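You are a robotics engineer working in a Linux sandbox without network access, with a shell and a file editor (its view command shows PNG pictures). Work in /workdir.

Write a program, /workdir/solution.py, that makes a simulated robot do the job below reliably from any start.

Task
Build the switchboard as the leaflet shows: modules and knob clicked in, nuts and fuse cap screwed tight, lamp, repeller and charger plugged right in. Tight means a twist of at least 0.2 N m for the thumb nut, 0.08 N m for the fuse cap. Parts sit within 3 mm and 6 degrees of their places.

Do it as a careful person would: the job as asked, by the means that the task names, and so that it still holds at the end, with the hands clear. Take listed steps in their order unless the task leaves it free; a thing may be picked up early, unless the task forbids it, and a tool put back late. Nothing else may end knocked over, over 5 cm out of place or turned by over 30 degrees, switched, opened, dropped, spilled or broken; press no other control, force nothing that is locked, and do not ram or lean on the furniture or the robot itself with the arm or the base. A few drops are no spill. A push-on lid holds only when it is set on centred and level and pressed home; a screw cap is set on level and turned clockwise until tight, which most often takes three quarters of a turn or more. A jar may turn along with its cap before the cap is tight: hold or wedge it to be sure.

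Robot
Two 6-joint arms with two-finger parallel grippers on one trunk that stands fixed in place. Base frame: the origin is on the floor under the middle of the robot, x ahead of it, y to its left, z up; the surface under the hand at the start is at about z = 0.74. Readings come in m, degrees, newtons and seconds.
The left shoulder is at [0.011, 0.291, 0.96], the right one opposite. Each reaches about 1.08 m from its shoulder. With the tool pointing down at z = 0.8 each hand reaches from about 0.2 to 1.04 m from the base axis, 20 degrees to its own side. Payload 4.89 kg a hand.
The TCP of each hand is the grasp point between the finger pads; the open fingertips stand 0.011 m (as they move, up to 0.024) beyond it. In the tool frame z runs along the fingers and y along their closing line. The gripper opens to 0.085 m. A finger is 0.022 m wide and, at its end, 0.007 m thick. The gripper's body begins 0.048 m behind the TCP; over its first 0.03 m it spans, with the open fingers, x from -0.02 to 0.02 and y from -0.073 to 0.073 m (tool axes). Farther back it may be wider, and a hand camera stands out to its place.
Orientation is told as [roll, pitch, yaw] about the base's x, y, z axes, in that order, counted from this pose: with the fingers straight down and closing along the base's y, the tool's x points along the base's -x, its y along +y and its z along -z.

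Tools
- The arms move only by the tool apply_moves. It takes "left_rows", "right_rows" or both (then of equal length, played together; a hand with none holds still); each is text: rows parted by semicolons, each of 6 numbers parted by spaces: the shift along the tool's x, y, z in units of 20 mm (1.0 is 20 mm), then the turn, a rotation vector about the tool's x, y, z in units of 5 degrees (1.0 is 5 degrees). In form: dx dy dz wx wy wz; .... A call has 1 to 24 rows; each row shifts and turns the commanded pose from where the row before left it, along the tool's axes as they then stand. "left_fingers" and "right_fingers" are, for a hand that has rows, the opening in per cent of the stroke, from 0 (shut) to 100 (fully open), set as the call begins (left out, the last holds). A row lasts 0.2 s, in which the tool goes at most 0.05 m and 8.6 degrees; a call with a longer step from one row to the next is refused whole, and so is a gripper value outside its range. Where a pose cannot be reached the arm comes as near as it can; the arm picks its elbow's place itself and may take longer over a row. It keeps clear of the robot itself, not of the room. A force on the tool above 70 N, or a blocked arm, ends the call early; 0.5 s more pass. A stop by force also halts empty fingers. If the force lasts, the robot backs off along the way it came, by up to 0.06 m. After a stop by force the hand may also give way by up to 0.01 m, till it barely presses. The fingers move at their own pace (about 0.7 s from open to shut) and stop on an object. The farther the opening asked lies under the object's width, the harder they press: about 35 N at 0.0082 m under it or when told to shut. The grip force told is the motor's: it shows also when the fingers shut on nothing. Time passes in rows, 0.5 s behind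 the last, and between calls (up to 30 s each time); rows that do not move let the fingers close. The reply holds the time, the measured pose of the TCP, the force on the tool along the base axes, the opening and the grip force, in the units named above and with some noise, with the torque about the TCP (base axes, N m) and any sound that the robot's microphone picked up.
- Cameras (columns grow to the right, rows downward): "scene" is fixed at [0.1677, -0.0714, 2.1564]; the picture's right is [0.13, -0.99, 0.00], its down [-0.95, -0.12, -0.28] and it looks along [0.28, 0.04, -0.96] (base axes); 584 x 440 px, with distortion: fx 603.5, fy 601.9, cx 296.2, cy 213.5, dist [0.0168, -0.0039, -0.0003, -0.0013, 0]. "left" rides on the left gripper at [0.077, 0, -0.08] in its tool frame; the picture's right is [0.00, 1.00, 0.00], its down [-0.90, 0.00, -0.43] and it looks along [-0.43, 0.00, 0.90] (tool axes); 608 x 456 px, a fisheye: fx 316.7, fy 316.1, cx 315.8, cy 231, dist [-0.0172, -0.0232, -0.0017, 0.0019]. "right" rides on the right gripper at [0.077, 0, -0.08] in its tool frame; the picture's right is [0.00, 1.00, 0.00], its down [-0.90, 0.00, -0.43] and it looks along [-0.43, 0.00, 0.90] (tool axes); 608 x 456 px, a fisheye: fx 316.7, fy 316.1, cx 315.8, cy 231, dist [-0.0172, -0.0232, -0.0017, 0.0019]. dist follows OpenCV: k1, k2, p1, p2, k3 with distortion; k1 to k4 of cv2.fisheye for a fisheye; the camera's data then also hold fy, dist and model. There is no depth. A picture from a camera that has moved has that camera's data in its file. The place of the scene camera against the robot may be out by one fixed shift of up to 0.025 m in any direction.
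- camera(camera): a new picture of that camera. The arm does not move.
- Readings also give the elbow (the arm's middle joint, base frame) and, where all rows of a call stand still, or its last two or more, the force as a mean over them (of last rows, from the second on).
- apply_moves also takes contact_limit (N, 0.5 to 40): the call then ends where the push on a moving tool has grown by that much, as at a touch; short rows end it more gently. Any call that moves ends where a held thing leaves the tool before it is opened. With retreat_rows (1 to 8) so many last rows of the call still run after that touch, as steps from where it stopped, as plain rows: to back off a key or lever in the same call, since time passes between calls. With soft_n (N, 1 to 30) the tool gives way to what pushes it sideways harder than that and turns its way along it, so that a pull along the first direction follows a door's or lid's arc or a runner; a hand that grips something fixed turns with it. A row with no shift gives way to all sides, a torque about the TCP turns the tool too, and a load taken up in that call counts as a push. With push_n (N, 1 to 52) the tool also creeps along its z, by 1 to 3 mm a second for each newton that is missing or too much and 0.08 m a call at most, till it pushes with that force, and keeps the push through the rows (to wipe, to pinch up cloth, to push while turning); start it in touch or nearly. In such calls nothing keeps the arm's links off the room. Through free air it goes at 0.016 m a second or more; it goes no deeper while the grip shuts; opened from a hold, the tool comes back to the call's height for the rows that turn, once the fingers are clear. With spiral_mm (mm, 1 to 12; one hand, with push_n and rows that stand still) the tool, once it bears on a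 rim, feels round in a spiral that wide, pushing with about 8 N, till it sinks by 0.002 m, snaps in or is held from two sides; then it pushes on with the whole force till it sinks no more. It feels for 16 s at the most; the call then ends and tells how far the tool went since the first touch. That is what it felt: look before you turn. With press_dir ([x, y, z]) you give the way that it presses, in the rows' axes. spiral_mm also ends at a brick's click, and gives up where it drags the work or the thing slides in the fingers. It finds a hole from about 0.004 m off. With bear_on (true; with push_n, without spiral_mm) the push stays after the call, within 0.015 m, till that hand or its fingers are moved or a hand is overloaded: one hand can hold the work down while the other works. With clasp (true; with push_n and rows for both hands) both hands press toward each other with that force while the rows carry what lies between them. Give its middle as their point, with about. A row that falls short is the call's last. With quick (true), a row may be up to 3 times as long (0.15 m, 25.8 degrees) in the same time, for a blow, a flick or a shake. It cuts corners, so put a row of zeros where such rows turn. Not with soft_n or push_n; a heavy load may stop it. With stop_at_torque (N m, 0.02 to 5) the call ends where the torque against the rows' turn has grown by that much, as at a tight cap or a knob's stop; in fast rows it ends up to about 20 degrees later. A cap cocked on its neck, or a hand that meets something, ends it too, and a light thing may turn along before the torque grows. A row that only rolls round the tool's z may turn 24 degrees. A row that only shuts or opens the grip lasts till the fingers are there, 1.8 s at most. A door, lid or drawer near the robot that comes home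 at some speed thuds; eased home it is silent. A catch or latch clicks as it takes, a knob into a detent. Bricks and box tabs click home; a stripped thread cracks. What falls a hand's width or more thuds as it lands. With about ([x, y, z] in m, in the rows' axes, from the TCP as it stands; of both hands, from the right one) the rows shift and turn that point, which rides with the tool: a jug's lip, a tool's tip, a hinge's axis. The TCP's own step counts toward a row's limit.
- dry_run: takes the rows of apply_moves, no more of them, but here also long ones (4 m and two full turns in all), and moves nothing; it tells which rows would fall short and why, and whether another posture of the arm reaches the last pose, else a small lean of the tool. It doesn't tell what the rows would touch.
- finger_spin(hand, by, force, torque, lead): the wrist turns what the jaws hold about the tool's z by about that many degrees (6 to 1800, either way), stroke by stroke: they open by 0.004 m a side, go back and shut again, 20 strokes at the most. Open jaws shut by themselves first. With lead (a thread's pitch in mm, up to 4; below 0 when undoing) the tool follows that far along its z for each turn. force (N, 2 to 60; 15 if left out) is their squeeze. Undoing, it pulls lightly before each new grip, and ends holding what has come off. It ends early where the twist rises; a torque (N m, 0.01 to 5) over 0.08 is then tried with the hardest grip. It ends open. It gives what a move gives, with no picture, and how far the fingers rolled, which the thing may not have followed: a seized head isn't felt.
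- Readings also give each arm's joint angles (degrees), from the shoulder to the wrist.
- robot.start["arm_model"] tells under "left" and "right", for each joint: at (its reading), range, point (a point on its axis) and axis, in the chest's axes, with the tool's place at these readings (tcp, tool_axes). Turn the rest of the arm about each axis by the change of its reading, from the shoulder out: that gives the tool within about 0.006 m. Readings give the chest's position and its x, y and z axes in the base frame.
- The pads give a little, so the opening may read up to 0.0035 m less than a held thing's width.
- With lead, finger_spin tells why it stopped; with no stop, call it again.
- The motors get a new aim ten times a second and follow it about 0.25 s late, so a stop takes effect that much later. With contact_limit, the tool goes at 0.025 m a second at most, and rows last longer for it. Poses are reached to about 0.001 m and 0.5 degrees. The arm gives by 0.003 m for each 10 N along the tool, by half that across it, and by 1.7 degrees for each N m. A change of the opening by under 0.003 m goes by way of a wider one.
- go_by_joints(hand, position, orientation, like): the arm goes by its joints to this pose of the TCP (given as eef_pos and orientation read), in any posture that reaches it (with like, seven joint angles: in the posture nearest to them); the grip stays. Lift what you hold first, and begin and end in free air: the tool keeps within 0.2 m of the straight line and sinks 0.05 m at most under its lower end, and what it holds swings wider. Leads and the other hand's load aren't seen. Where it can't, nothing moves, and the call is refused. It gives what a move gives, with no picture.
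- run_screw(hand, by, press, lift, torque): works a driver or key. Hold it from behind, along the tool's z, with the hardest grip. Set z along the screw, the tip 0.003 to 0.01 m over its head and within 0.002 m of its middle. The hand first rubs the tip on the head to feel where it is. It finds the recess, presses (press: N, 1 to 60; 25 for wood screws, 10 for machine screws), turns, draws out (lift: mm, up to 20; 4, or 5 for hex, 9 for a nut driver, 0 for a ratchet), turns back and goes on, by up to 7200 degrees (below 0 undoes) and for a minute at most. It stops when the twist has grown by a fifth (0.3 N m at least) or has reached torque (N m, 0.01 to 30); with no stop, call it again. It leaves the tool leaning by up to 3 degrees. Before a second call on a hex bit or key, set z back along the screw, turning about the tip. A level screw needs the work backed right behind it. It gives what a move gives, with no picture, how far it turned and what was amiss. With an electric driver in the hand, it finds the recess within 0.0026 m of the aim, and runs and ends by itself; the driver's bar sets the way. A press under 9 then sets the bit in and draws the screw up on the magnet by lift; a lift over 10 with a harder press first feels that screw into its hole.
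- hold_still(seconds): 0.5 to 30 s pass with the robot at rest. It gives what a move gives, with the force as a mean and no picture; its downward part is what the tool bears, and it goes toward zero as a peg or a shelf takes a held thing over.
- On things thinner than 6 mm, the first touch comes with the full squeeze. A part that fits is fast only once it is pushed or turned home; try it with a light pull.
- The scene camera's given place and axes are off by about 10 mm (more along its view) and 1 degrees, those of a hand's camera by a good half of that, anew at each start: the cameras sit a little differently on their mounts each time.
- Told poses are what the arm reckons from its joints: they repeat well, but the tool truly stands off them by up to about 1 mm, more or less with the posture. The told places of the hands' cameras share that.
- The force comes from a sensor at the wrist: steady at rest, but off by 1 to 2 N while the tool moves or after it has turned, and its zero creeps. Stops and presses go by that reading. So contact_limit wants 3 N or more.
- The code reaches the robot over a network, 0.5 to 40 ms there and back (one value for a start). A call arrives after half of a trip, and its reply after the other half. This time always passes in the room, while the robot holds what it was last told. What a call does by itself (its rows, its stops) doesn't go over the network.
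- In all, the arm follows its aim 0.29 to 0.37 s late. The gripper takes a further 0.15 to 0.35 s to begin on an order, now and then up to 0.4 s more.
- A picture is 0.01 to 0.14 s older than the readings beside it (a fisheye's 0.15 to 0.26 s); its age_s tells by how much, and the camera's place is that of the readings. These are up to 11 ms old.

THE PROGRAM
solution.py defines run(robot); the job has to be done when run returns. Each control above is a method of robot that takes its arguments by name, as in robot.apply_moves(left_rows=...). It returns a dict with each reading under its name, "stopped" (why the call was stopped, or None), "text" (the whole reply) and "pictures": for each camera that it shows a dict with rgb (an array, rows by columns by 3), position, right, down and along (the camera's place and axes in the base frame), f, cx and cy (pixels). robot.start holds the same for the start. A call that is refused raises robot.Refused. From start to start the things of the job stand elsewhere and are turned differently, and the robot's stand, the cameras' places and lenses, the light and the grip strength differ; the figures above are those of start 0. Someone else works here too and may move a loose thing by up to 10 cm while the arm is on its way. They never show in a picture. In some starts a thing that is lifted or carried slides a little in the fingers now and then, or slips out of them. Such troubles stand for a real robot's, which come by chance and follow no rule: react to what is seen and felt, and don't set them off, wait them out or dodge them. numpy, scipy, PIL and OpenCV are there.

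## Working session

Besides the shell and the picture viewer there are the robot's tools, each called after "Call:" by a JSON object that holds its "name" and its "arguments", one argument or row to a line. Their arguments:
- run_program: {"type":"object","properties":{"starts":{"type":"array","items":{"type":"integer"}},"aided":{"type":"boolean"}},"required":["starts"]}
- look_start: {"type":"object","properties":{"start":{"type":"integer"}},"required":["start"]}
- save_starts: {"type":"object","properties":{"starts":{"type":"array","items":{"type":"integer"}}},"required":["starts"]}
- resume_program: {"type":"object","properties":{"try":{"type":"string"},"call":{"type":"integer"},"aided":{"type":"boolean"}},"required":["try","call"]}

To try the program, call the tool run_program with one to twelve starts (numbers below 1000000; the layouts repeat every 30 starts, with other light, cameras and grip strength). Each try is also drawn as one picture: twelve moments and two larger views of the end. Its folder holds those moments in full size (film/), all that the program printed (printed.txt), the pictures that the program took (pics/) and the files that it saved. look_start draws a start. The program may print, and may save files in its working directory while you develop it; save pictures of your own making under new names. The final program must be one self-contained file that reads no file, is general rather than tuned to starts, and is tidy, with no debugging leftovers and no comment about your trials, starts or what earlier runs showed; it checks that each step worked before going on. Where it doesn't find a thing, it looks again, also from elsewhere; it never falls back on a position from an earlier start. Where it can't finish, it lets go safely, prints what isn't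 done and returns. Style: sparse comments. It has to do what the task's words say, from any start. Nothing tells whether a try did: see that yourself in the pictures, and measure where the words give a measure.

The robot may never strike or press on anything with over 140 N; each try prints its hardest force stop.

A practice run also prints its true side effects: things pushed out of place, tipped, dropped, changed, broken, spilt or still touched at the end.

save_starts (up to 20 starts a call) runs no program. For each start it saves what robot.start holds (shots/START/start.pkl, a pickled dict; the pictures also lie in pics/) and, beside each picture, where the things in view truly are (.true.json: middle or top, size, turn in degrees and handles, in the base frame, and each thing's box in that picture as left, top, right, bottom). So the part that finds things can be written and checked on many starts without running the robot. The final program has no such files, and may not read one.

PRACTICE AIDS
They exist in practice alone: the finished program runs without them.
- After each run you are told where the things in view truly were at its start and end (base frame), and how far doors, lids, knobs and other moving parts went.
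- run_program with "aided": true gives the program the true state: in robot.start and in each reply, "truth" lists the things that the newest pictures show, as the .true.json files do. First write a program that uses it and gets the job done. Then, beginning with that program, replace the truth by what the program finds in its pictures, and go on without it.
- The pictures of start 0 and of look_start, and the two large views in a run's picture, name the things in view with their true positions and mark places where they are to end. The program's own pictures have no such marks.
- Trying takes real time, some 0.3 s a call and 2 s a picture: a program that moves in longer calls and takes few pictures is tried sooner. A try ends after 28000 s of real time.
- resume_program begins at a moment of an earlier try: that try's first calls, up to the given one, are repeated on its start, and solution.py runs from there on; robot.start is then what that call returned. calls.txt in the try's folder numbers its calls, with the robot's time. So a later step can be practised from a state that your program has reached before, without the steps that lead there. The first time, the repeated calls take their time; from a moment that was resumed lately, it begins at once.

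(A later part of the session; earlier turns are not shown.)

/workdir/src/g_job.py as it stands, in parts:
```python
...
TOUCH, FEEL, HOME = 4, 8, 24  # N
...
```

Call:
{"name": "run_program", "arguments": {
  "starts": [11,25,6]
}}

```text
start 11: the program ran to its end; ended at 975 s after 498 calls; force stops 0; side effects: none; picture: runs/023_start11/film.png
truly, at the start (base frame, m): surface box middle [0.752, 0.0, 0.777], turned 12.0 degrees; module grid middle [0.48, 0.292, 0.752], turned -41.0 degrees; cover plate middle [0.774, 0.318, 0.772], turned -102.0 degrees; cartridge fuse middle [0.654, -0.449, 0.752], turned -26.0 degrees; socket module middle [0.788, -0.17, 0.764], turned -90.0 degrees; switch module middle [0.703, -0.155, 0.766], turned -90.0 degrees; switch module middle [0.703, -0.199, 0.766], turned -90.0 degrees; socket module middle [0.788, -0.245, 0.764], turned -90.0 degrees; fuse module middle [0.703, -0.243, 0.77], turned -90.0 degrees; pilot module middle [0.703, -0.287, 0.765], turned -90.0 degrees; dimmer module middle [0.703, -0.331, 0.771], turned -90.0 degrees; switch module middle [0.703, -0.375, 0.766], turned -90.0 degrees; socket module middle [0.788, -0.32, 0.764], turned -90.0 degrees; thumb nut middle [0.489, -0.166, 0.747], turned -138.0 degrees; thumb nut middle [0.63, -0.249, 0.755], turned -127.0 degrees; fuse cap middle [0.647, -0.313, 0.76], turned -22.0 degrees
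truly, at the end (base frame, m): surface box middle [0.751, -0.001, 0.777], turned 12.0 degrees; module grid middle [0.567, -0.304, 0.767], turned 0.0 degrees; cover plate middle [0.774, 0.318, 0.772], turned -102.0 degrees; cartridge fuse middle [0.654, -0.449, 0.752], turned -26.0 degrees; socket module middle [0.519, -0.271, 0.761], turned 0.0 degrees; switch module middle [0.578, -0.271, 0.773], turned -180.0 degrees; switch module middle [0.555, -0.271, 0.768], turned 179.0 degrees; socket module middle [0.614, -0.271, 0.777], turned 0.0 degrees; fuse module middle [0.507, -0.338, 0.764], turned -180.0 degrees; pilot module middle [0.532, -0.337, 0.765], turned 0.0 degrees; dimmer module middle [0.703, -0.331, 0.771], turned -90.0 degrees; switch module middle [0.579, -0.337, 0.772], turned 0.0 degrees; socket module middle [0.614, -0.337, 0.777], turned 0.0 degrees; thumb nut middle [0.489, -0.166, 0.747], turned -138.0 degrees; thumb nut middle [0.632, -0.248, 0.755], turned -127.0 degrees; dimmer knob middle [0.781, -0.432, 0.748], turned 117.0 degrees
Stopped: the box is not where it was
Not fitted: pilot light, dimmer, cover, thumb nut, thumb nut, fuse, knob, fuse cap, charger, repeller, lamp
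calls 498 pics 116 real 785 cpu 51 80:TROUBLE the arm fell short; 108:TROUBLE the arm fell short; 135:TROUBLE the arm fell short; 152:TROUBLE the switch has slid too far in the fingers; 171:TROUBLE the switch has slid too far in the fingers; 200:TROUBLE the arm fell short; 217:TROUBLE the switch has slid too far in the fingers; 236:TROUBLE the switch has slid too far in the fingers; 256:TROUBLE the switch has slid too far in the fingers; 276:TROUBLE the switch has slid too far in the fingers; 295:TROUBLE the switch has slid too far in the fingers; 326:TROUBLE the arm fell short; 352:TROUBLE the arm fell short; 379:TROUBLE the arm fell short; 400:no entry pilot light; 401:TROUBLE the arm fell short; 420:TROUBLE the box is not

start 25: the program ran to its end; ended at 129 s after 60 calls; force stops 0; side effects: none; picture: runs/023_start25/film.png
truly, at the start (base frame, m): surface box middle [0.635, 0.039, 0.777], turned 148.0 degrees; module grid middle [0.575, 0.313, 0.756], turned 180.0 degrees; cover plate middle [0.768, 0.349, 0.772], turned -87.0 degrees; cartridge fuse middle [0.529, -0.42, 0.752], turned 59.0 degrees; socket module middle [0.717, -0.171, 0.764], turned -106.0 degrees; switch module middle [0.653, -0.155, 0.766], turned -90.0 degrees; switch module middle [0.625, -0.194, 0.766], turned -88.0 degrees; socket module middle [0.738, -0.245, 0.764], turned -90.0 degrees; fuse module middle [0.653, -0.243, 0.77], turned -90.0 degrees; pilot module middle [0.653, -0.287, 0.765], turned -90.0 degrees; dimmer module middle [0.653, -0.331, 0.771], turned -90.0 degrees; switch module middle [0.628, -0.386, 0.766], turned -12.0 degrees; socket module middle [0.738, -0.32, 0.764], turned -90.0 degrees; thumb nut middle [0.509, -0.218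, 0.747], turned 125.0 degrees; thumb nut middle [0.573, -0.225, 0.755], turned -90.0 degrees; fuse cap middle [0.547, -0.334, 0.76], turned 8.0 degrees
truly, at the end (base frame, m): surface box middle [0.635, 0.039, 0.777], turned 148.0 degrees; module grid middle [0.636, 0.039, 0.792], turned 148.0 degrees; cover plate middle [0.768, 0.349, 0.772], turned -87.0 degrees; cartridge fuse middle [0.529, -0.42, 0.752], turned 59.0 degrees; socket module middle [0.717, -0.171, 0.764], turned -106.0 degrees; switch module middle [0.653, -0.155, 0.766], turned -90.0 degrees; switch module middle [0.625, -0.194, 0.766], turned -88.0 degrees; socket module middle [0.738, -0.245, 0.764], turned -90.0 degrees; fuse module middle [0.653, -0.243, 0.77], turned -90.0 degrees; pilot module middle [0.653, -0.287, 0.765], turned -90.0 degrees; dimmer module middle [0.653, -0.331, 0.771], turned -90.0 degrees; switch module middle [0.628, -0.386, 0.766], turned -12.0 degrees; socket module middle [0.738, -0.32, 0.764], turned -90.0 degrees; thumb nut middle [0.509, -0.218, 0.747], turned 125.0 degrees; thumb nut middle [0.573, -0.225, 0.755], turned -90.0 degrees; fuse cap middle [0.547, -0.334, 0.76], turned 8.0 degrees
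Stopped: the arm fell short
Not fitted: white socket, red socket, black socket, switch, switch, switch, fuse module, pilot light, dimmer, cover, thumb nut, thumb nut, fuse, knob, fuse cap, charger, repeller, lamp
calls 60 pics 21 real 133 cpu 26

start 6: the program ran to its end; ended at 469 s after 251 calls; force stops 0; side effects: none; picture: runs/023_start6/film.png
truly, at the start (base frame, m): surface box middle [0.452, -0.012, 0.777], turned -141.0 degrees; module grid middle [0.44, 0.284, 0.753], turned -136.0 degrees; cover plate middle [0.705, 0.392, 0.759], turned 13.0 degrees; cartridge fuse middle [0.44, -0.509, 0.752], turned -166.0 degrees; socket module middle [0.688, -0.22, 0.764], turned -90.0 degrees; switch module middle [0.603, -0.205, 0.766], turned -90.0 degrees; switch module middle [0.603, -0.249, 0.766], turned -90.0 degrees; socket module middle [0.709, -0.289, 0.764], turned -15.0 degrees; fuse module middle [0.617, -0.293, 0.77], turned -70.0 degrees; pilot module middle [0.603, -0.337, 0.765], turned -90.0 degrees; dimmer module middle [0.603, -0.381, 0.771], turned -90.0 degrees; switch module middle [0.603, -0.425, 0.766], turned -90.0 degrees; socket module middle [0.688, -0.37, 0.764], turned -90.0 degrees; thumb nut middle [0.443, -0.201, 0.747], turned 68.0 degrees; thumb nut middle [0.536, -0.278, 0.755], turned -86.0 degrees; fuse cap middle [0.521, -0.332, 0.76], turned 128.0 degrees
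truly, at the end (base frame, m): surface box middle [0.452, -0.012, 0.777], turned -141.0 degrees; module grid middle [0.451, -0.013, 0.792], turned -142.0 degrees; cover plate middle [0.705, 0.392, 0.759], turned 13.0 degrees; cartridge fuse middle [0.44, -0.509, 0.752], turned -166.0 degrees; socket module middle [0.51, -0.009, 0.794], turned -142.0 degrees; switch module middle [0.481, -0.031, 0.795], turned -141.0 degrees; switch module middle [0.44, -0.335, 0.759], turned -180.0 degrees; socket module middle [0.434, -0.068, 0.794], turned 38.0 degrees; fuse module middle [0.617, -0.293, 0.77], turned -70.0 degrees; pilot module middle [0.603, -0.337, 0.765], turned -90.0 degrees; dimmer module middle [0.603, -0.381, 0.771], turned -90.0 degrees; switch module middle [0.603, -0.425, 0.766], turned -90.0 degrees; socket module middle [0.393, -0.016, 0.794], turned 38.0 degrees; thumb nut middle [0.443, -0.201, 0.747], turned 68.0 degrees; thumb nut middle [0.536, -0.278, 0.755], turned -86.0 degrees; fuse cap middle [0.521, -0.332, 0.76], turned 128.0 degrees
Stopped: the switch has moved
Not fitted: switch, switch, fuse module, pilot light, dimmer, cover, thumb nut, thumb nut, fuse, knob, fuse cap, charger, repeller, lamp
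calls 251 pics 68 real 393 cpu 50 79:TROUBLE the arm fell short; 105:TROUBLE the arm fell short; 131:TROUBLE the arm fell short; 157:TROUBLE the arm fell short; 164:detour switch; 181:detour switch; 183:TROUBLE the switch has moved; 190:detour switch; 192:TROUBLE the switch has moved; 199:detour switch; 201:TROUBLE the switch has moved; 208:detour switch; 210:TROUBLE the switch has moved; 217:detour switch; 219:TROUBLE the switch has moved; 226:detour switch; 228:TROUBLE the switch has moved; 235:detour switch; 237:TROUBLE the switch has moved; 244:detour switch; 246:TROUBLE the switch has moved
```

```bash
cd /workdir; sed -n '/STEP 0/,$p' runs/023_start6/log.txt | cut -c1-215 | head -75; cat /tmp/tfind.txt | sed 's/grid d=[^;]*;\?//' | cut -c1-150 | awk 'NF>4'; cat /tmp/dry.txt | grep -E "FAIL|ROUTE|VIEW|LOOP|LONG|Error" | cut -c1-300; wc -l /tmp/dry.txt
```

```text
# STEP 0 grid
CHK s0 34
35 t86 l  {'left_fingers': 100.0, 'left_rows': 12} p[405.  268.2 891.1] o[0.1, -4.4, 25.2] F[0.0, 1.1, 0.5] M[-0.16, 0.01, 0.04] w85.1 g0.0 
36 camera {'camera': 'left'} pic 16
37 t90 l  {'left_fingers': 100.0, 'left_rows': 16} p[424.3 317.  891.9] o[-0.1, -4.2, -65.2] F[1.1, 0.2, 0.6] M[-0.05, 0.11, -0.09] w85.1 g0.1 
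38 camera {'camera': 'left'} pic 17
#  refine study grid [16, 17] 0.2 0.1 0.4 -0.2 -0.1 -0.1 s0.81 l0.89
#  study grid 438.7 283.1 755.7 0.9 4.4 -136.0
#  plan ('cost 0.07 lean 0 w50 slack 6/3', '0.0 27.0 20.1 -180.0 0.0 -90.0', '452.6 -13.7 794.0 0.0 0.0 -141.5')
39 t93 l  {'left_fingers': 72.68, 'left_rows': 9} p[457.5 263.1 810.6] o[4.3, -0.8, -46.0] F[0.5, 0.7, 1.0] M[-0.1, 0.03, -0.05] w62.5 g0.1 
40 camera {'camera': 'left'} pic 18
#  refine grip grid [18] -0.5 -0.3 0.3 0.2 0.1 0.0 s0.84 l0.89
#  refine grip grid [16, 17, 18, 18] -0.3 -0.1 0.1 0.1 0.1 0.0 s0.83 l0.89
41 t94 l  {'soft_n': 30, 'left_rows': 1} p[457.5 263.1 810.7] o[4.3, -0.8, -46.0] F[0.0, -0.1, -0.4] M[0.02, 0.01, 0.0] w62.5 g0.1 
42 t96 l  {'soft_n': 30, 'left_rows': 3} p[456.6 263.9 802.6] o[4.3, -0.8, -46.1] F[0.1, 0.1, -0.2] M[-0.01, 0.03, 0.01] w62.5 g0.0 
43 t96 l  {'soft_n': 30, 'left_rows': 2} p[457.5 262.9 803.8] o[4.8, -0.7, -45.6] F[-0.7, -0.1, 0.1] M[0.01, -0.11, -0.01] w62.5 g0.0 
44 t98 l  {'contact_limit': 6, 'left_rows': 2} p[456.5 263.4 774.2] o[4.3, -1.1, -46.0] F[0.8, -0.2, 0.3] M[0.03, 0.11, 0.02] w62.5 g0.1 
45 t100 l  {'left_fingers': 0.0, 'left_rows': 3} p[456.6 263.6 774.7] o[4.3, -1.1, -46.0] F[1.2, 0.9, -0.2] M[-0.11, 0.16, 0.0] w49.9 g43.9 
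46 t101 l  {'left_rows': 4} p[456.4 263.6 805. ] o[4.3, -1.2, -46.0] F[1.2, -0.5, -1.7] M[0.04, 0.13, -0.01] w49.9 g43.2 
47 t105 l  {'left_rows': 16} p[470.  -34.6 844.8] o[0.1, 0.0, -51.6] F[1.5, 0.5, -0.9] M[-0.11, 0.18, 0.0] w49.9 g43.5 
48 camera {'camera': 'left'} pic 19
#  fit check_hold [19] 0.3 0.1 0.1 -0.2 0.1 0.2 s0.77
#  fit check_hold [19] 0.3 0.1 0.1 -0.2 0.1 0.2 s0.77
#  fit sight_box [19] 0.5 -2.3 0.7 -0.0 0.0 0.1 s0.73
#  fit take_aim [19] -0.0 0.1 -0.1 0.0 0.0 -0.0 s0.71
49 t106 l  {'soft_n': 30, 'left_rows': 1} p[470.  -34.5 844.8] o[0.1, 0.0, -51.6] F[0.1, 0.1, -1.1] M[-0.03, -0.01, -0.01] w49.9 g43.3 
#    at -0.4 1.9 31.4 -0.2 0.3 -0.5
50 t108 l  {'soft_n': 30, 'left_rows': 4} p[468.5 -32.9 836.1] o[-0.4, -0.2, -51.1] F[0.0, -0.4, -0.9] M[0.04, -0.03, 0.0] w49.9 g43.3 
#    at 0.2 -0.3 22.6 0.0 -0.2 0.0
51 t110 l  {'contact_limit': 4, 'left_rows': 9} p[468.7 -32.9 813.6] o[-0.2, -0.3, -51.1] F[-0.3, -0.4, -0.9] M[0.02, -0.13, -0.01] w49.9 g43.6 ["stopped in row 9 (left hand): the force on the tool changed by as muc
#    at -0.0 -0.1 0.0 0.1 -0.0 0.0
52 t112 l  {'push_n': 8, 'press_dir': [0.01, 0.01, 1.0], 'left_rows': 5} p[469.  -33.2 813.5] o[-0.2, -0.5, -51.1] F[-0.1, -0.7, 5.6] M[-0.16, -0.11, -0.1] w49.9 g43.7 
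#    at -0.1 0.4 -0.2 0.3 -0.0 0.0
#  insert True  -0.1 0.4 -0.2 0.3 -0.0 0.0
53 t113 l  {'soft_n': 30, 'left_rows': 1} p[468.9 -33.1 813.5] o[-0.2, -0.6, -51.1] F[1.4, -1.3, 6.8] M[0.12, 0.34, -0.02] w49.9 g43.4 
54 t116 l  {'left_fingers': 65.53, 'left_rows': 3} p[468.8 -33.1 813.6] o[-0.2, -0.6, -51.1] F[0.2, -0.1, 0.2] M[0.03, 0.03, -0.01] w56.1 g0.0 
55 t118 l  {'left_rows': 8} p[468.8 -33.3 869.5] o[-0.2, -0.6, -51.1] F[0.2, -0.1, 0.0] M[0.02, 0.02, -0.01] w56.1 g0.1 
56 camera {'camera': 'left'} pic 20
#  fit sight_box [20] -0.1 0.7 0.1 -0.1 -0.0 0.1 s0.75
#  refine sits grid [20] -0.0 0.2 -0.1 -0.1 -0.0 0.1 s0.82 l0.87
57 t122 l  {'left_rows': 19} p[ 402.   499.7 1047.8] o[0.0, 0.2, 0.1] F[-0.2, -0.2, 0.6] M[0.05, -0.01, 0.06] w56.1 g0.0 
# STEP 1 white socket
CHK s1 57
58 t126 r  {'right_fingers': 100.0, 'right_rows': 13} p[ 681.9 -230.8  857.4] o[0.0, -4.6, 62.4] F[0.6, -1.8, -1.4] M[0.3, 0.01, -0.06] w85.1 g0.1 
59 camera {'camera': 'right'} pic 21
60 t129 r  {'right_fingers': 100.0, 'right_rows': 16} p[ 676.9 -215.1  857.2] o[-0.1, -4.3, -27.2] F[0.3, 0.5, -0.3] M[-0.08, 0.05, 0.03] w85.1 g0.0 
61 camera {'camera': 'right'} pic 22
#  refine study white socket [21, 22] 0.4 -0.1 -0.6 -0.2 -0.3 -0.0 s0.71 l0.89
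#  study white socket 687.8 -220.9 748.9 -0.0 -0.0 90.0
#  plan ('cost 0.11 lean 0 w46 slack 6/3', '0.0 0.0 45.7 180.0 0.0 180.0', '509.4 -8.5 777.8 0.1 -0.0 38.7')
62 t135 r  {'right_fingers': 68.0, 'right_rows': 19} p[ 687.6 -221.2  829.4] o[-0.2, -0.1, 90.1] F[0.3, -1.6, -2.2] M[0.27, -0.06, -0.1] w58.3 g0.0 
63 camera {'camera': 'right'} pic 23
#  refine grip white socket [23] 0.6 -0.2 -0.5 0.5 -0.4 -0.1 s0.84 l0.90
#  refine grip white socket [21, 22, 23, 23] 0.3 -0.3 -0.3 -0.2 -0.3 -0.2 s0.77 l0.90
64 t136 r  {'soft_n': 30, 'right_rows': 1} p[ 687.5 -221.1  829.5] o[-0.2, -0.1, 90.1] F[0.0, -0.1, -0.2] M[0.02, 0.0, 0.0] w58.3 g0.1 
65 t137 r  {'soft_n': 30, 'right_rows': 3} p[ 688.  -220.4  822.9] o[-0.1, -0.1, 89.6] F[-0.1, 0.7, 0.1] M[-0.09, -0.01, -0.01] w58.3 g0.0 
66 t139 r  {'contact_limit': 6, 'right_rows': 2} p[ 688.4 -220.2  794.8] o[0.2, -0.1, 89.8] F[0.7, -0.4, 1.0] M[0.07, 0.08, 0.0] w58.3 g0.1 
67 t141 r  {'right_fingers': 0.0, 'right_rows': 3} p[ 688.  -220.3  794.9] o[0.0, -0.1, 89.8] F[1.5, -0.3, 3.7] M[0.05, 0.13, 0.0] w46.0 g43.7 
68 t142 r  {'right_rows': 4} p[ 687.8 -220.1  824.3] o[0.1, -0.1, 89.8] F[-0.2, -1.1, 0.3] M[0.14, -0.03, -0.01] w46.0 g44.0 
69 t146 r  {'right_rows': 16} p[509.4  -8.2 858.3] o[0.3, 0.2, 38.8] F[-1.1, -0.1, 1.6] M[0.0, -0.11, 0.05] w46.0 g43.7 
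70 camera {'camera': 'right'} pic 24
#  fit check_hold [24] -0.3 0.0 -0.0 0.0 0.1 -0.1 s0.60
#  fit check_hold [24] -0.2 0.0 -0.1 0.0 0.2 -0.1 s0.60
#  fit sight_box [24] -0.3 0.9 0.1 0.0 -0.0 -0.1 s0.69
#  fit take_aim [24] -0.2 -0.1 -0.1 0.0 -0.0 -0.1 s0.66
71 t147 r  {'soft_n': 30, 'right_rows': 1} p[509.4  -8.2 858.5] o[0.3, 0.2, 38.8] F[0.4, 0.1, -0.1] M[-0.02, 0.06, 0.0] w46.0 g43.5 
#    at -0.8 1.3 34.6 0.1 0.3 0.4
72 t148 r  {'soft_n': 30, 'right_rows': 4} p[510.3  -8.9 849. ] o[0.3, 0.2, 38.3] F[-0.1, 0.0, -0.7] M[-0.01, -0.01, 0.01] w46.0 g44.1 
#    at -0.5 0.2 25.1 0.1 0.3 -0.1
73 t151 r  {'contact_limit': 4, 'right_rows': 10} p[510.5  -8.8 824. ] o[0.2, 0.1, 38.3] F[0.2, 0.2, -0.9] M[-0.01, -0.05, -0.01] w46.0 g43.5 ['heard: snap', "stopped in row 10 (right hand): the force on the tool ch
#    at -0.2 0.0 0.1 0.0 0.2 -0.1
74 t152 r  {'push_n': 24, 'press_dir': [-0.0, -0.0, 1.0], 'right_rows': 5} p[510.9  -8.6 823.7] o[0.0, 0.0, 38.3] F[-5.1, -3.5, 23.6] M[-0.15, 0.06, -0.02] w46.0 g43.6 
#    at 0.3 -0.2 -0.2 -0.2 0.1 -0.1
#  insert True clicked 0.3 -0.2 -0.2 -0.2 0.1 -0.1
75 t153 r  {'soft_n': 30, 'right_rows': 1} p[511.   -8.5 823.7] o[0.0, 0.0, 38.3] F[-5.7, -3.7, 23.4] M[-0.12, -0.03, -0.01] w46.0 g43.6 
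1 3 1 15  thumb nut d=[-2. -1. -1.] tilt 6/0 dyaw 0
4 3 1 15  switch d=[-1.  0.  0.] tilt 5/0 dyaw -0; (switch s0.67 l0.59)
9 2 1 17 cover d=[-3. -1.  0.] tilt 0/0 dyaw 0;  switch d=[-1.  2.  0.] tilt 5/0 dyaw -0
10 3 1 14 MISSING cover; 
17 3 1 16  switch d=[1. 1. 0.] tilt 7/0 dyaw 0
20 9 5 16  thumb nut d=[-0. -0. -1.] tilt 5/0 dyaw 0
23 2 1 13 MISSING cover;  switch d=[ 1.  2. -1.] tilt 7/0 dyaw -0
24 2 1 14  switch d=[-0.  2.  0.] tilt 6/0 dyaw 0
26 2 1 13 MISSING cover; 
28 2 1 13  (fuse cap s0.78 l0.57)
27 /tmp/dry.txt
```

```bash
cd /workdir && cat > dev/lg.sh <<'E'
#!/bin/bash
# lg.sh run from to  : log between two call numbers, compact
awk -v a=$2 -v b=$3 '/^[0-9]/{n=$1} n>=a&&n<=b' /workdir/runs/$1*/log.txt | sed -E "s/'//g; s/(left|right)_//g; s/, /,/g; s/stopped in row ([0-9]+) \((left|right) hand\): the force on the tool changed by as much[^\"]*/TOUCH\1/; s/; the commanded pose is now the measured one/;RESET/; s/press_dir: \[[^]]*\],//; s/camera \{[^}]*\}//; s/ +/ /g; s/ M\[[^]]*\]//; s/the (left|right) tool went since the first touch/went/" | cut -c1-${4:-260}
E
chmod +x dev/lg.sh; dev/lg.sh 023_start6 75 84;  dev/lg.sh 023_start25 52 60; dev/lg.sh 023_start6 160 184; head -c 1500 runs/023_start6/calls.txt | tail -c 600
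```

```text
75 t153 r {soft_n: 30,rows: 1} p[511. -8.5 823.7] o[0.0,0.0,38.3] F[-5.7,-3.7,23.4] w46.0 g43.6 
76 t155 r {fingers: 60.96,rows: 3} p[511.2 -8.4 823.9] o[0.0,-0.1,38.3] F[0.5,0.2,0.1] w51.7 g0.0 
77 t157 r {rows: 8} p[510.2 -9.3 873.3] o[0.0,-0.1,38.3] F[0.1,0.3,-0.9] w51.7 g0.2 
78 pic 25
# fit sight_box [25] -0.4 0.4 -0.5 0.0 -0.0 -0.1 s0.70
# refine sits white socket [25] -0.1 -0.3 0.6 -0.2 0.1 0.0 s0.82 l0.90
# STEP 2 red socket
CHK s2 78
79 t161 r {fingers: 100.0,rows: 13} p[ 702.4 -299.7 844.6] o[0.1,-4.4,56.5] F[-0.3,-0.3,-0.5] w85.1 g0.0 
# EVENT TROUBLE the arm fell short
80 t162 r {soft_n: 30,rows: 1} p[ 702.3 -299.7 844.5] o[0.2,-4.4,56.5] F[0.4,-0.2,-0.2] w85.1 g0.1 
81 t163 r {fingers: 100.0,rows: 3} p[ 702.3 -299.7 844.5] o[0.2,-4.4,56.5] F[0.1,-0.1,0.0] w85.1 g0.2 
82 t166 r {rows: 8} p[ 701.8 -299.7 904.8] o[0.1,-4.4,56.5] F[0.3,0.0,0.3] w85.1 g0.1 
# STEP 2 red socket
83 t167 r {fingers: 100.0,rows: 6} p[ 702.1 -299.9 857.1] o[0.2,-4.8,56.0] F[0.0,0.1,-0.4] w85.1 g0.0 
84 pic 26
52 t114 l {contact_limit: 4,rows: 9} p[621.4 16. 814. ] o[0.0,-0.4,58.1] F[0.0,-0.3,-1.7] w50.0 g20.5 ["TOUCH9"]
# at -0.0 -0.3 0.1 -0.3 -0.1 0.2
53 t116 l {push_n: 8,rows: 5} p[621.8 15.7 813.9] o[-0.2,-0.5,58.0] F[-0.4,-0.2,4.8] w50.0 g20.7 
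# at -0.7 -0.3 0.1 -0.4 0.1 0.1
# insert True -0.7 -0.3 0.1 -0.4 0.1 0.1
54 t117 l {soft_n: 30,rows: 1} p[621.9 15.6 813.8] o[-0.3,-0.5,58.0] F[0.1,-0.5,4.8] w50.0 g20.4 
55 t118 l {fingers: 65.65,rows: 3} p[621.9 15.7 813.8] o[-0.3,-0.5,58.0] F[0.3,0.2,0.0] w56.4 g0.1 
56 t121 l {rows: 8} p[621.1 16.4 870.3] o[0.1,-0.2,58.0] F[0.4,-0.1,-0.4] w56.4 g0.0 
57 pic 20
# fit sight_box [20] -0.8 -0.5 -0.4 0.1 -0.0 0.0 s0.68
# refine sits grid [20] -0.1 0.9 0.7 -0.3 -0.1 -0.0 s0.79 l0.81
58 t126 l {rows: 19} p[ 401. 502.1 1043.8] o[-0.5,0.3,-0.2] F[2.0,-0.5,-1.8] w56.4 g0.0 
59 t127 l {rows: 5} p[ 399.4 499.9 1050.1] o[0.0,-0.1,-0.2] F[1.9,-0.1,-2.2] w56.4 g0.1 
60 t129 r {rows: 5} p[ 400.5 -339.7 1049.4] o[-0.1,-0.1,-0.1] F[0.2,-0.5,0.4] w85.2 g0.1 
CHK end 60
160 t299 r {rows: 8} p[ 596. -261.9 907.8] o[-0.2,-4.7,62.2] F[-0.1,-0.3,0.1] w85.1 g0.0 
# STEP 5 switch
161 t301 r {fingers: 100.0,rows: 6} p[ 597.2 -261. 858.8] o[0.3,-4.8,62.2] F[0.0,-1.2,0.8] w85.1 g0.0 
162 pic 41
163 t304 r {fingers: 100.0,rows: 16} p[ 592.2 -245.1 858.7] o[-0.1,-4.6,-27.4] F[-0.3,0.9,1.9] w85.1 g0.0 
164 pic 42
# refine study switch [41,42] 1.8 0.4 -1.0 1.4 -2.6 0.2 s0.67 l0.72
# study switch 603.1 -249.9 748.2 -0.0 -0.0 89.8
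# plan None
# plan (cost 0.12 lean 0 w46 slack 6/3,0.0 0.0 45.7 180.0 0.0 180.0,440.2 -336.2 740.0 0.0 0.0 0.0)
# EVENT detour switch
165 t312 r {fingers: 68.0,rows: 19} p[ 604. -249. 829.6] o[0.1,-0.2,89.9] F[-0.6,-1.1,0.0] w58.3 g0.0 
166 pic 43
# refine grip switch [43] 0.1 -0.4 -0.8 -0.7 0.8 -0.5 s0.80 l0.87
# refine grip switch [41,42,43,43] 0.0 -0.2 -0.5 -0.3 0.5 -0.2 s0.73 l0.80
167 t313 r {soft_n: 30,rows: 1} p[ 604. -249. 829.7] o[0.1,-0.2,89.9] F[0.2,-0.1,-0.1] w58.3 g0.0 
168 t314 r {soft_n: 30,rows: 4} p[ 602. -249.5 821. ] o[0.2,0.0,89.6] F[0.8,-0.2,-0.3] w58.3 g0.1 
169 t315 r {soft_n: 30,rows: 2} p[ 603.9 -249.4 822.4] o[0.2,-0.1,89.7] F[0.3,0.2,0.0] w58.3 g0.1 
170 t317 r {contact_limit: 6,rows: 2} p[ 603.8 -249.2 793.5] o[0.2,-0.1,89.7] F[0.2,0.3,0.5] w58.3 g0.0 
171 t319 r {fingers: 0.0,rows: 3} p[ 603.2 -248.7 793.8] o[0.0,0.1,89.7] F[0.2,-0.1,2.5] w46.0 g44.2 
172 t321 r {rows: 4} p[ 603.2 -248.9 822.9] o[0.0,0.0,89.7] F[0.2,-0.3,-0.6] w46.0 g44.1 
173 t325 r {rows: 19} p[ 440.7 -335.4 800.7] o[0.1,0.2,-0.1] F[-0.7,1.0,2.4] w46.0 g44.0 
174 t327 r {contact_limit: 3.5,rows: 8} p[ 441.1 -335.4 785.7] o[0.1,0.2,-0.1] F[0.2,1.0,0.9] w46.0 g43.8 ["TOUCH8"]
175 t328 r {soft_n: 30,rows: 1} p[ 441.1 -335.4 785.7] o[0.1,0.2,-0.1] F[0.2,-0.2,0.1] w46.0 g44.1 
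176 t330 r {fingers: 60.96,rows: 3} p[ 441.1 -335.4 785.7] o[0.1,0.2,-0.1] F[-0.1,0.2,0.2] w51.7 g0.0 
177 t332 r {rows: 8} p[ 440.6 -335.3 845.2] o[0.1,0.2,-0.1] F[0.3,0.3,-1.6] w51.7 g0.1 
# STEP 5 switch
178 t335 r {fingers: 100.0,rows: 12} p[ 434.2 -345.2 849. ] o[-0.1,-4.5,57.5] F[0.3,-0.9,-2.1] w85.1 g0.1 
179 pic 44
180 t339 r {fingers: 100.0,rows: 16} p[ 430.8 -329.1 849.3] o[-0.1,-4.1,-32.3] F[-0.4,0.2,0.0] w85.1 g0.1 
181 pic 45
# refine study switch [44,45] -0.1 0.3 0.1 -0.1 -0.2 0.1 s0.65 l0.57
# study switch 440.5 -335.6 739.7 -0.0 -0.0 -0.0
# plan None
# plan (cost 0.00 lean 0 w46 slack 6/3,0.0 0.0 45.7 180.0 0.0 180.0,440.2 -336.2 740.0 0.0 0.0 0.0)
# EVENT detour switch
182 t344 r {fingers: 68.0,rows: 9} p[ 440.1 -335.6 820.9] o[0.0,-0.3,-0.1] F[0.6,0.1,-1.0] w58.3 g0.0 
183 pic 46
# refine grip switch [46] 0.4 -0.3 0.6 -0.1 -0.7 0.0 s0.43 l-0.15
# EVENT TROUBLE the switch has moved
184 t345 r {soft_n: 30,rows: 1} p[ 440.1 -335.5 821. ] o[0.0,-0.3,-0.1] F[-0.4,0.1,0.1] w58.3 g0.1 
ves
47 105.2 s apply_moves
48 105.2 s camera
49 106.3 s apply_moves
50 107.7 s apply_moves
51 110.3 s apply_moves
52 111.9 s apply_moves
53 112.7 s apply_moves
54 115.5 s apply_moves
55 117.7 s apply_moves
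56 117.7 s camera
57 122.3 s apply_moves
58 125.5 s apply_moves
59 125.6 s camera
60 129.4 s apply_moves
61 129.4 s camera
62 135.2 s apply_moves
63 135.2 s camera
64 136.1 s apply_moves
65 137.3 s apply_moves
66 139.0 s apply_moves
67 140.6 s apply_moves
68 142.0 s apply_moves
69 145.8 s apply_moves
70 145.8 s camera
71 146.8 s apply_moves
72 148.2 s apply_moves
73 150.8 s apply_moves
74 15
```

```bash
cd /workdir && dev/lg.sh 023_start11 391 403; grep -h -E "insert|heard" runs/023_start11/log.txt | sed -E 's/.*(heard: [a-z]+).*/\1/' | tr '\n' ';' ; python dev/pv.py 023_start6 3 44zn 46zn 46z 19 24z 38z
```

```text
391 t762 r {contact_limit: 6,rows: 2} p[ 703.4 -286.2 793.6] o[-0.2,0.2,-90.1] F[0.2,-0.1,0.4] w58.1 g0.0 
392 t764 r {fingers: 0.0,rows: 3} p[ 703.4 -286.2 793.7] o[-0.2,0.2,-90.1] F[0.2,-0.2,0.0] w46.0 g37.1 
393 t765 r {rows: 4} p[ 703. -286.4 823.1] o[-0.2,0.2,-90.1] F[-0.3,0.2,-1.0] w46.0 g37.9 
394 t770 r {rows: 21} p[722.9 -43.1 856.6] o[0.0,0.3,12.3] F[-0.1,1.1,0.2] w46.0 g37.7 
395 pic 87
# fit check_hold [87] 2.2 0.2 0.4 0.0 0.0 -0.0 s0.62
# fit check_hold [87] 0.8 -0.0 3.1 -0.0 0.7 0.0 s0.69
# fit sight_box [87] -0.5 -0.1 -0.1 0.0 0.0 -0.1 s0.65
# fit take_aim [87] 0.0 -0.0 0.0 -0.0 -0.0 -0.0 s0.58
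396 t771 r {soft_n: 30,rows: 1} p[722.9 -43. 856.6] o[0.0,0.3,12.3] F[0.1,0.1,0.0] w46.0 g37.5 
# at 2.0 0.9 32.5 -0.1 0.0 0.0
397 t772 r {soft_n: 30,rows: 3} p[724.6 -41.2 849.1] o[0.0,0.3,12.3] F[-0.3,-0.7,0.0] w46.0 g37.5 
# at -0.0 -0.5 25.0 -0.1 0.0 0.0
398 t774 r {contact_limit: 4,rows: 10} p[724.4 -41.1 848.1] o[0.0,0.3,12.3] F[-1.1,0.2,0.9] w46.0 g37.1 ["TOUCH3"]
# at 0.1 -0.7 24.0 -0.1 0.0 0.0
399 t777 r {push_n: 8,spiral_mm: 4,rows: 5} p[723.8 -41.6 833.3] o[-0.3,0.7,12.3] F[0.0,-0.1,1.1] w46.0 g37.5 [went: [-0.0005,-0.0003,-0.0147],stopped in row 5 (right hand): it sank and bears again,or is held from two sides;RESET]
# at 1.2 -0.1 9.2 0.2 -0.4 0.0
400 t779 r {push_n: 24,rows: 5} p[723.5 -41.5 827.2] o[-0.1,0.5,12.3] F[-5.1,-2.7,22.9] w46.0 g37.9 [heard: snap]
# at 1.3 -0.4 3.1 -0.0 -0.2 0.0
# insert False clicked 1.3 -0.4 3.1 -0.0 -0.2 0.0
# EVENT no entry pilot light
401 t781 r {rows: 9} p[725.7 -40.9 848.7] o[-0.1,0.5,12.3] F[0.1,1.0,1.5] w46.0 g37.7 
# at -1.0 -0.5 24.6 -0.0 -0.2 0.0
# EVENT TROUBLE the arm fell short
402 t783 r {rows: 4} p[725.6 -41.4 877. ] o[-0.4,0.7,12.3] F[0.1,0.2,-3.9] w46.0 g37.2 
# at -0.7 0.3 52.9 0.3 -0.4 0.0
403 t788 r {rows: 21} p[ 531.2 -337.1 804.4] o[-0.1,-0.7,-0.2] F[-0.6,-0.2,2.4] w46.0 g37.9 
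# at 251.1 247.3 -19.7 -0.0 1.0 -12.5
#  insert True  0.7 -0.5 -0.4 -0.1 -0.3 0.1;heard: snap;#  insert True clicked 0.1 0.1 -0.4 0.1 0.0 -0.0;heard: snap;#  insert True clicked 0.3 -0.6 -0.1 -0.0 0.0 -0.3;heard: snap;#  insert True clicked -0.0 -2.0 -0.1 -0.6 0.3 -0.5;heard: snap;#  insert True clicked -0.6 1.9 -1.3 0.0 -0.6 -1.5;heard: snap;#  insert True clicked -0.5 -1.6 0.4 0.4 -0.8 0.0;heard: snap;#  insert True clicked -1.0 0.3 -0.3 0.2 -0.0 -0.6;heard: snap;#  insert True clicked 0.8 -1.0 -1.6 0.0 0.3 -0.2;heard: snap;#  insert False clicked 1.3 -0.4 3.1 -0.0 -0.2 0.0;heard: pop;
```

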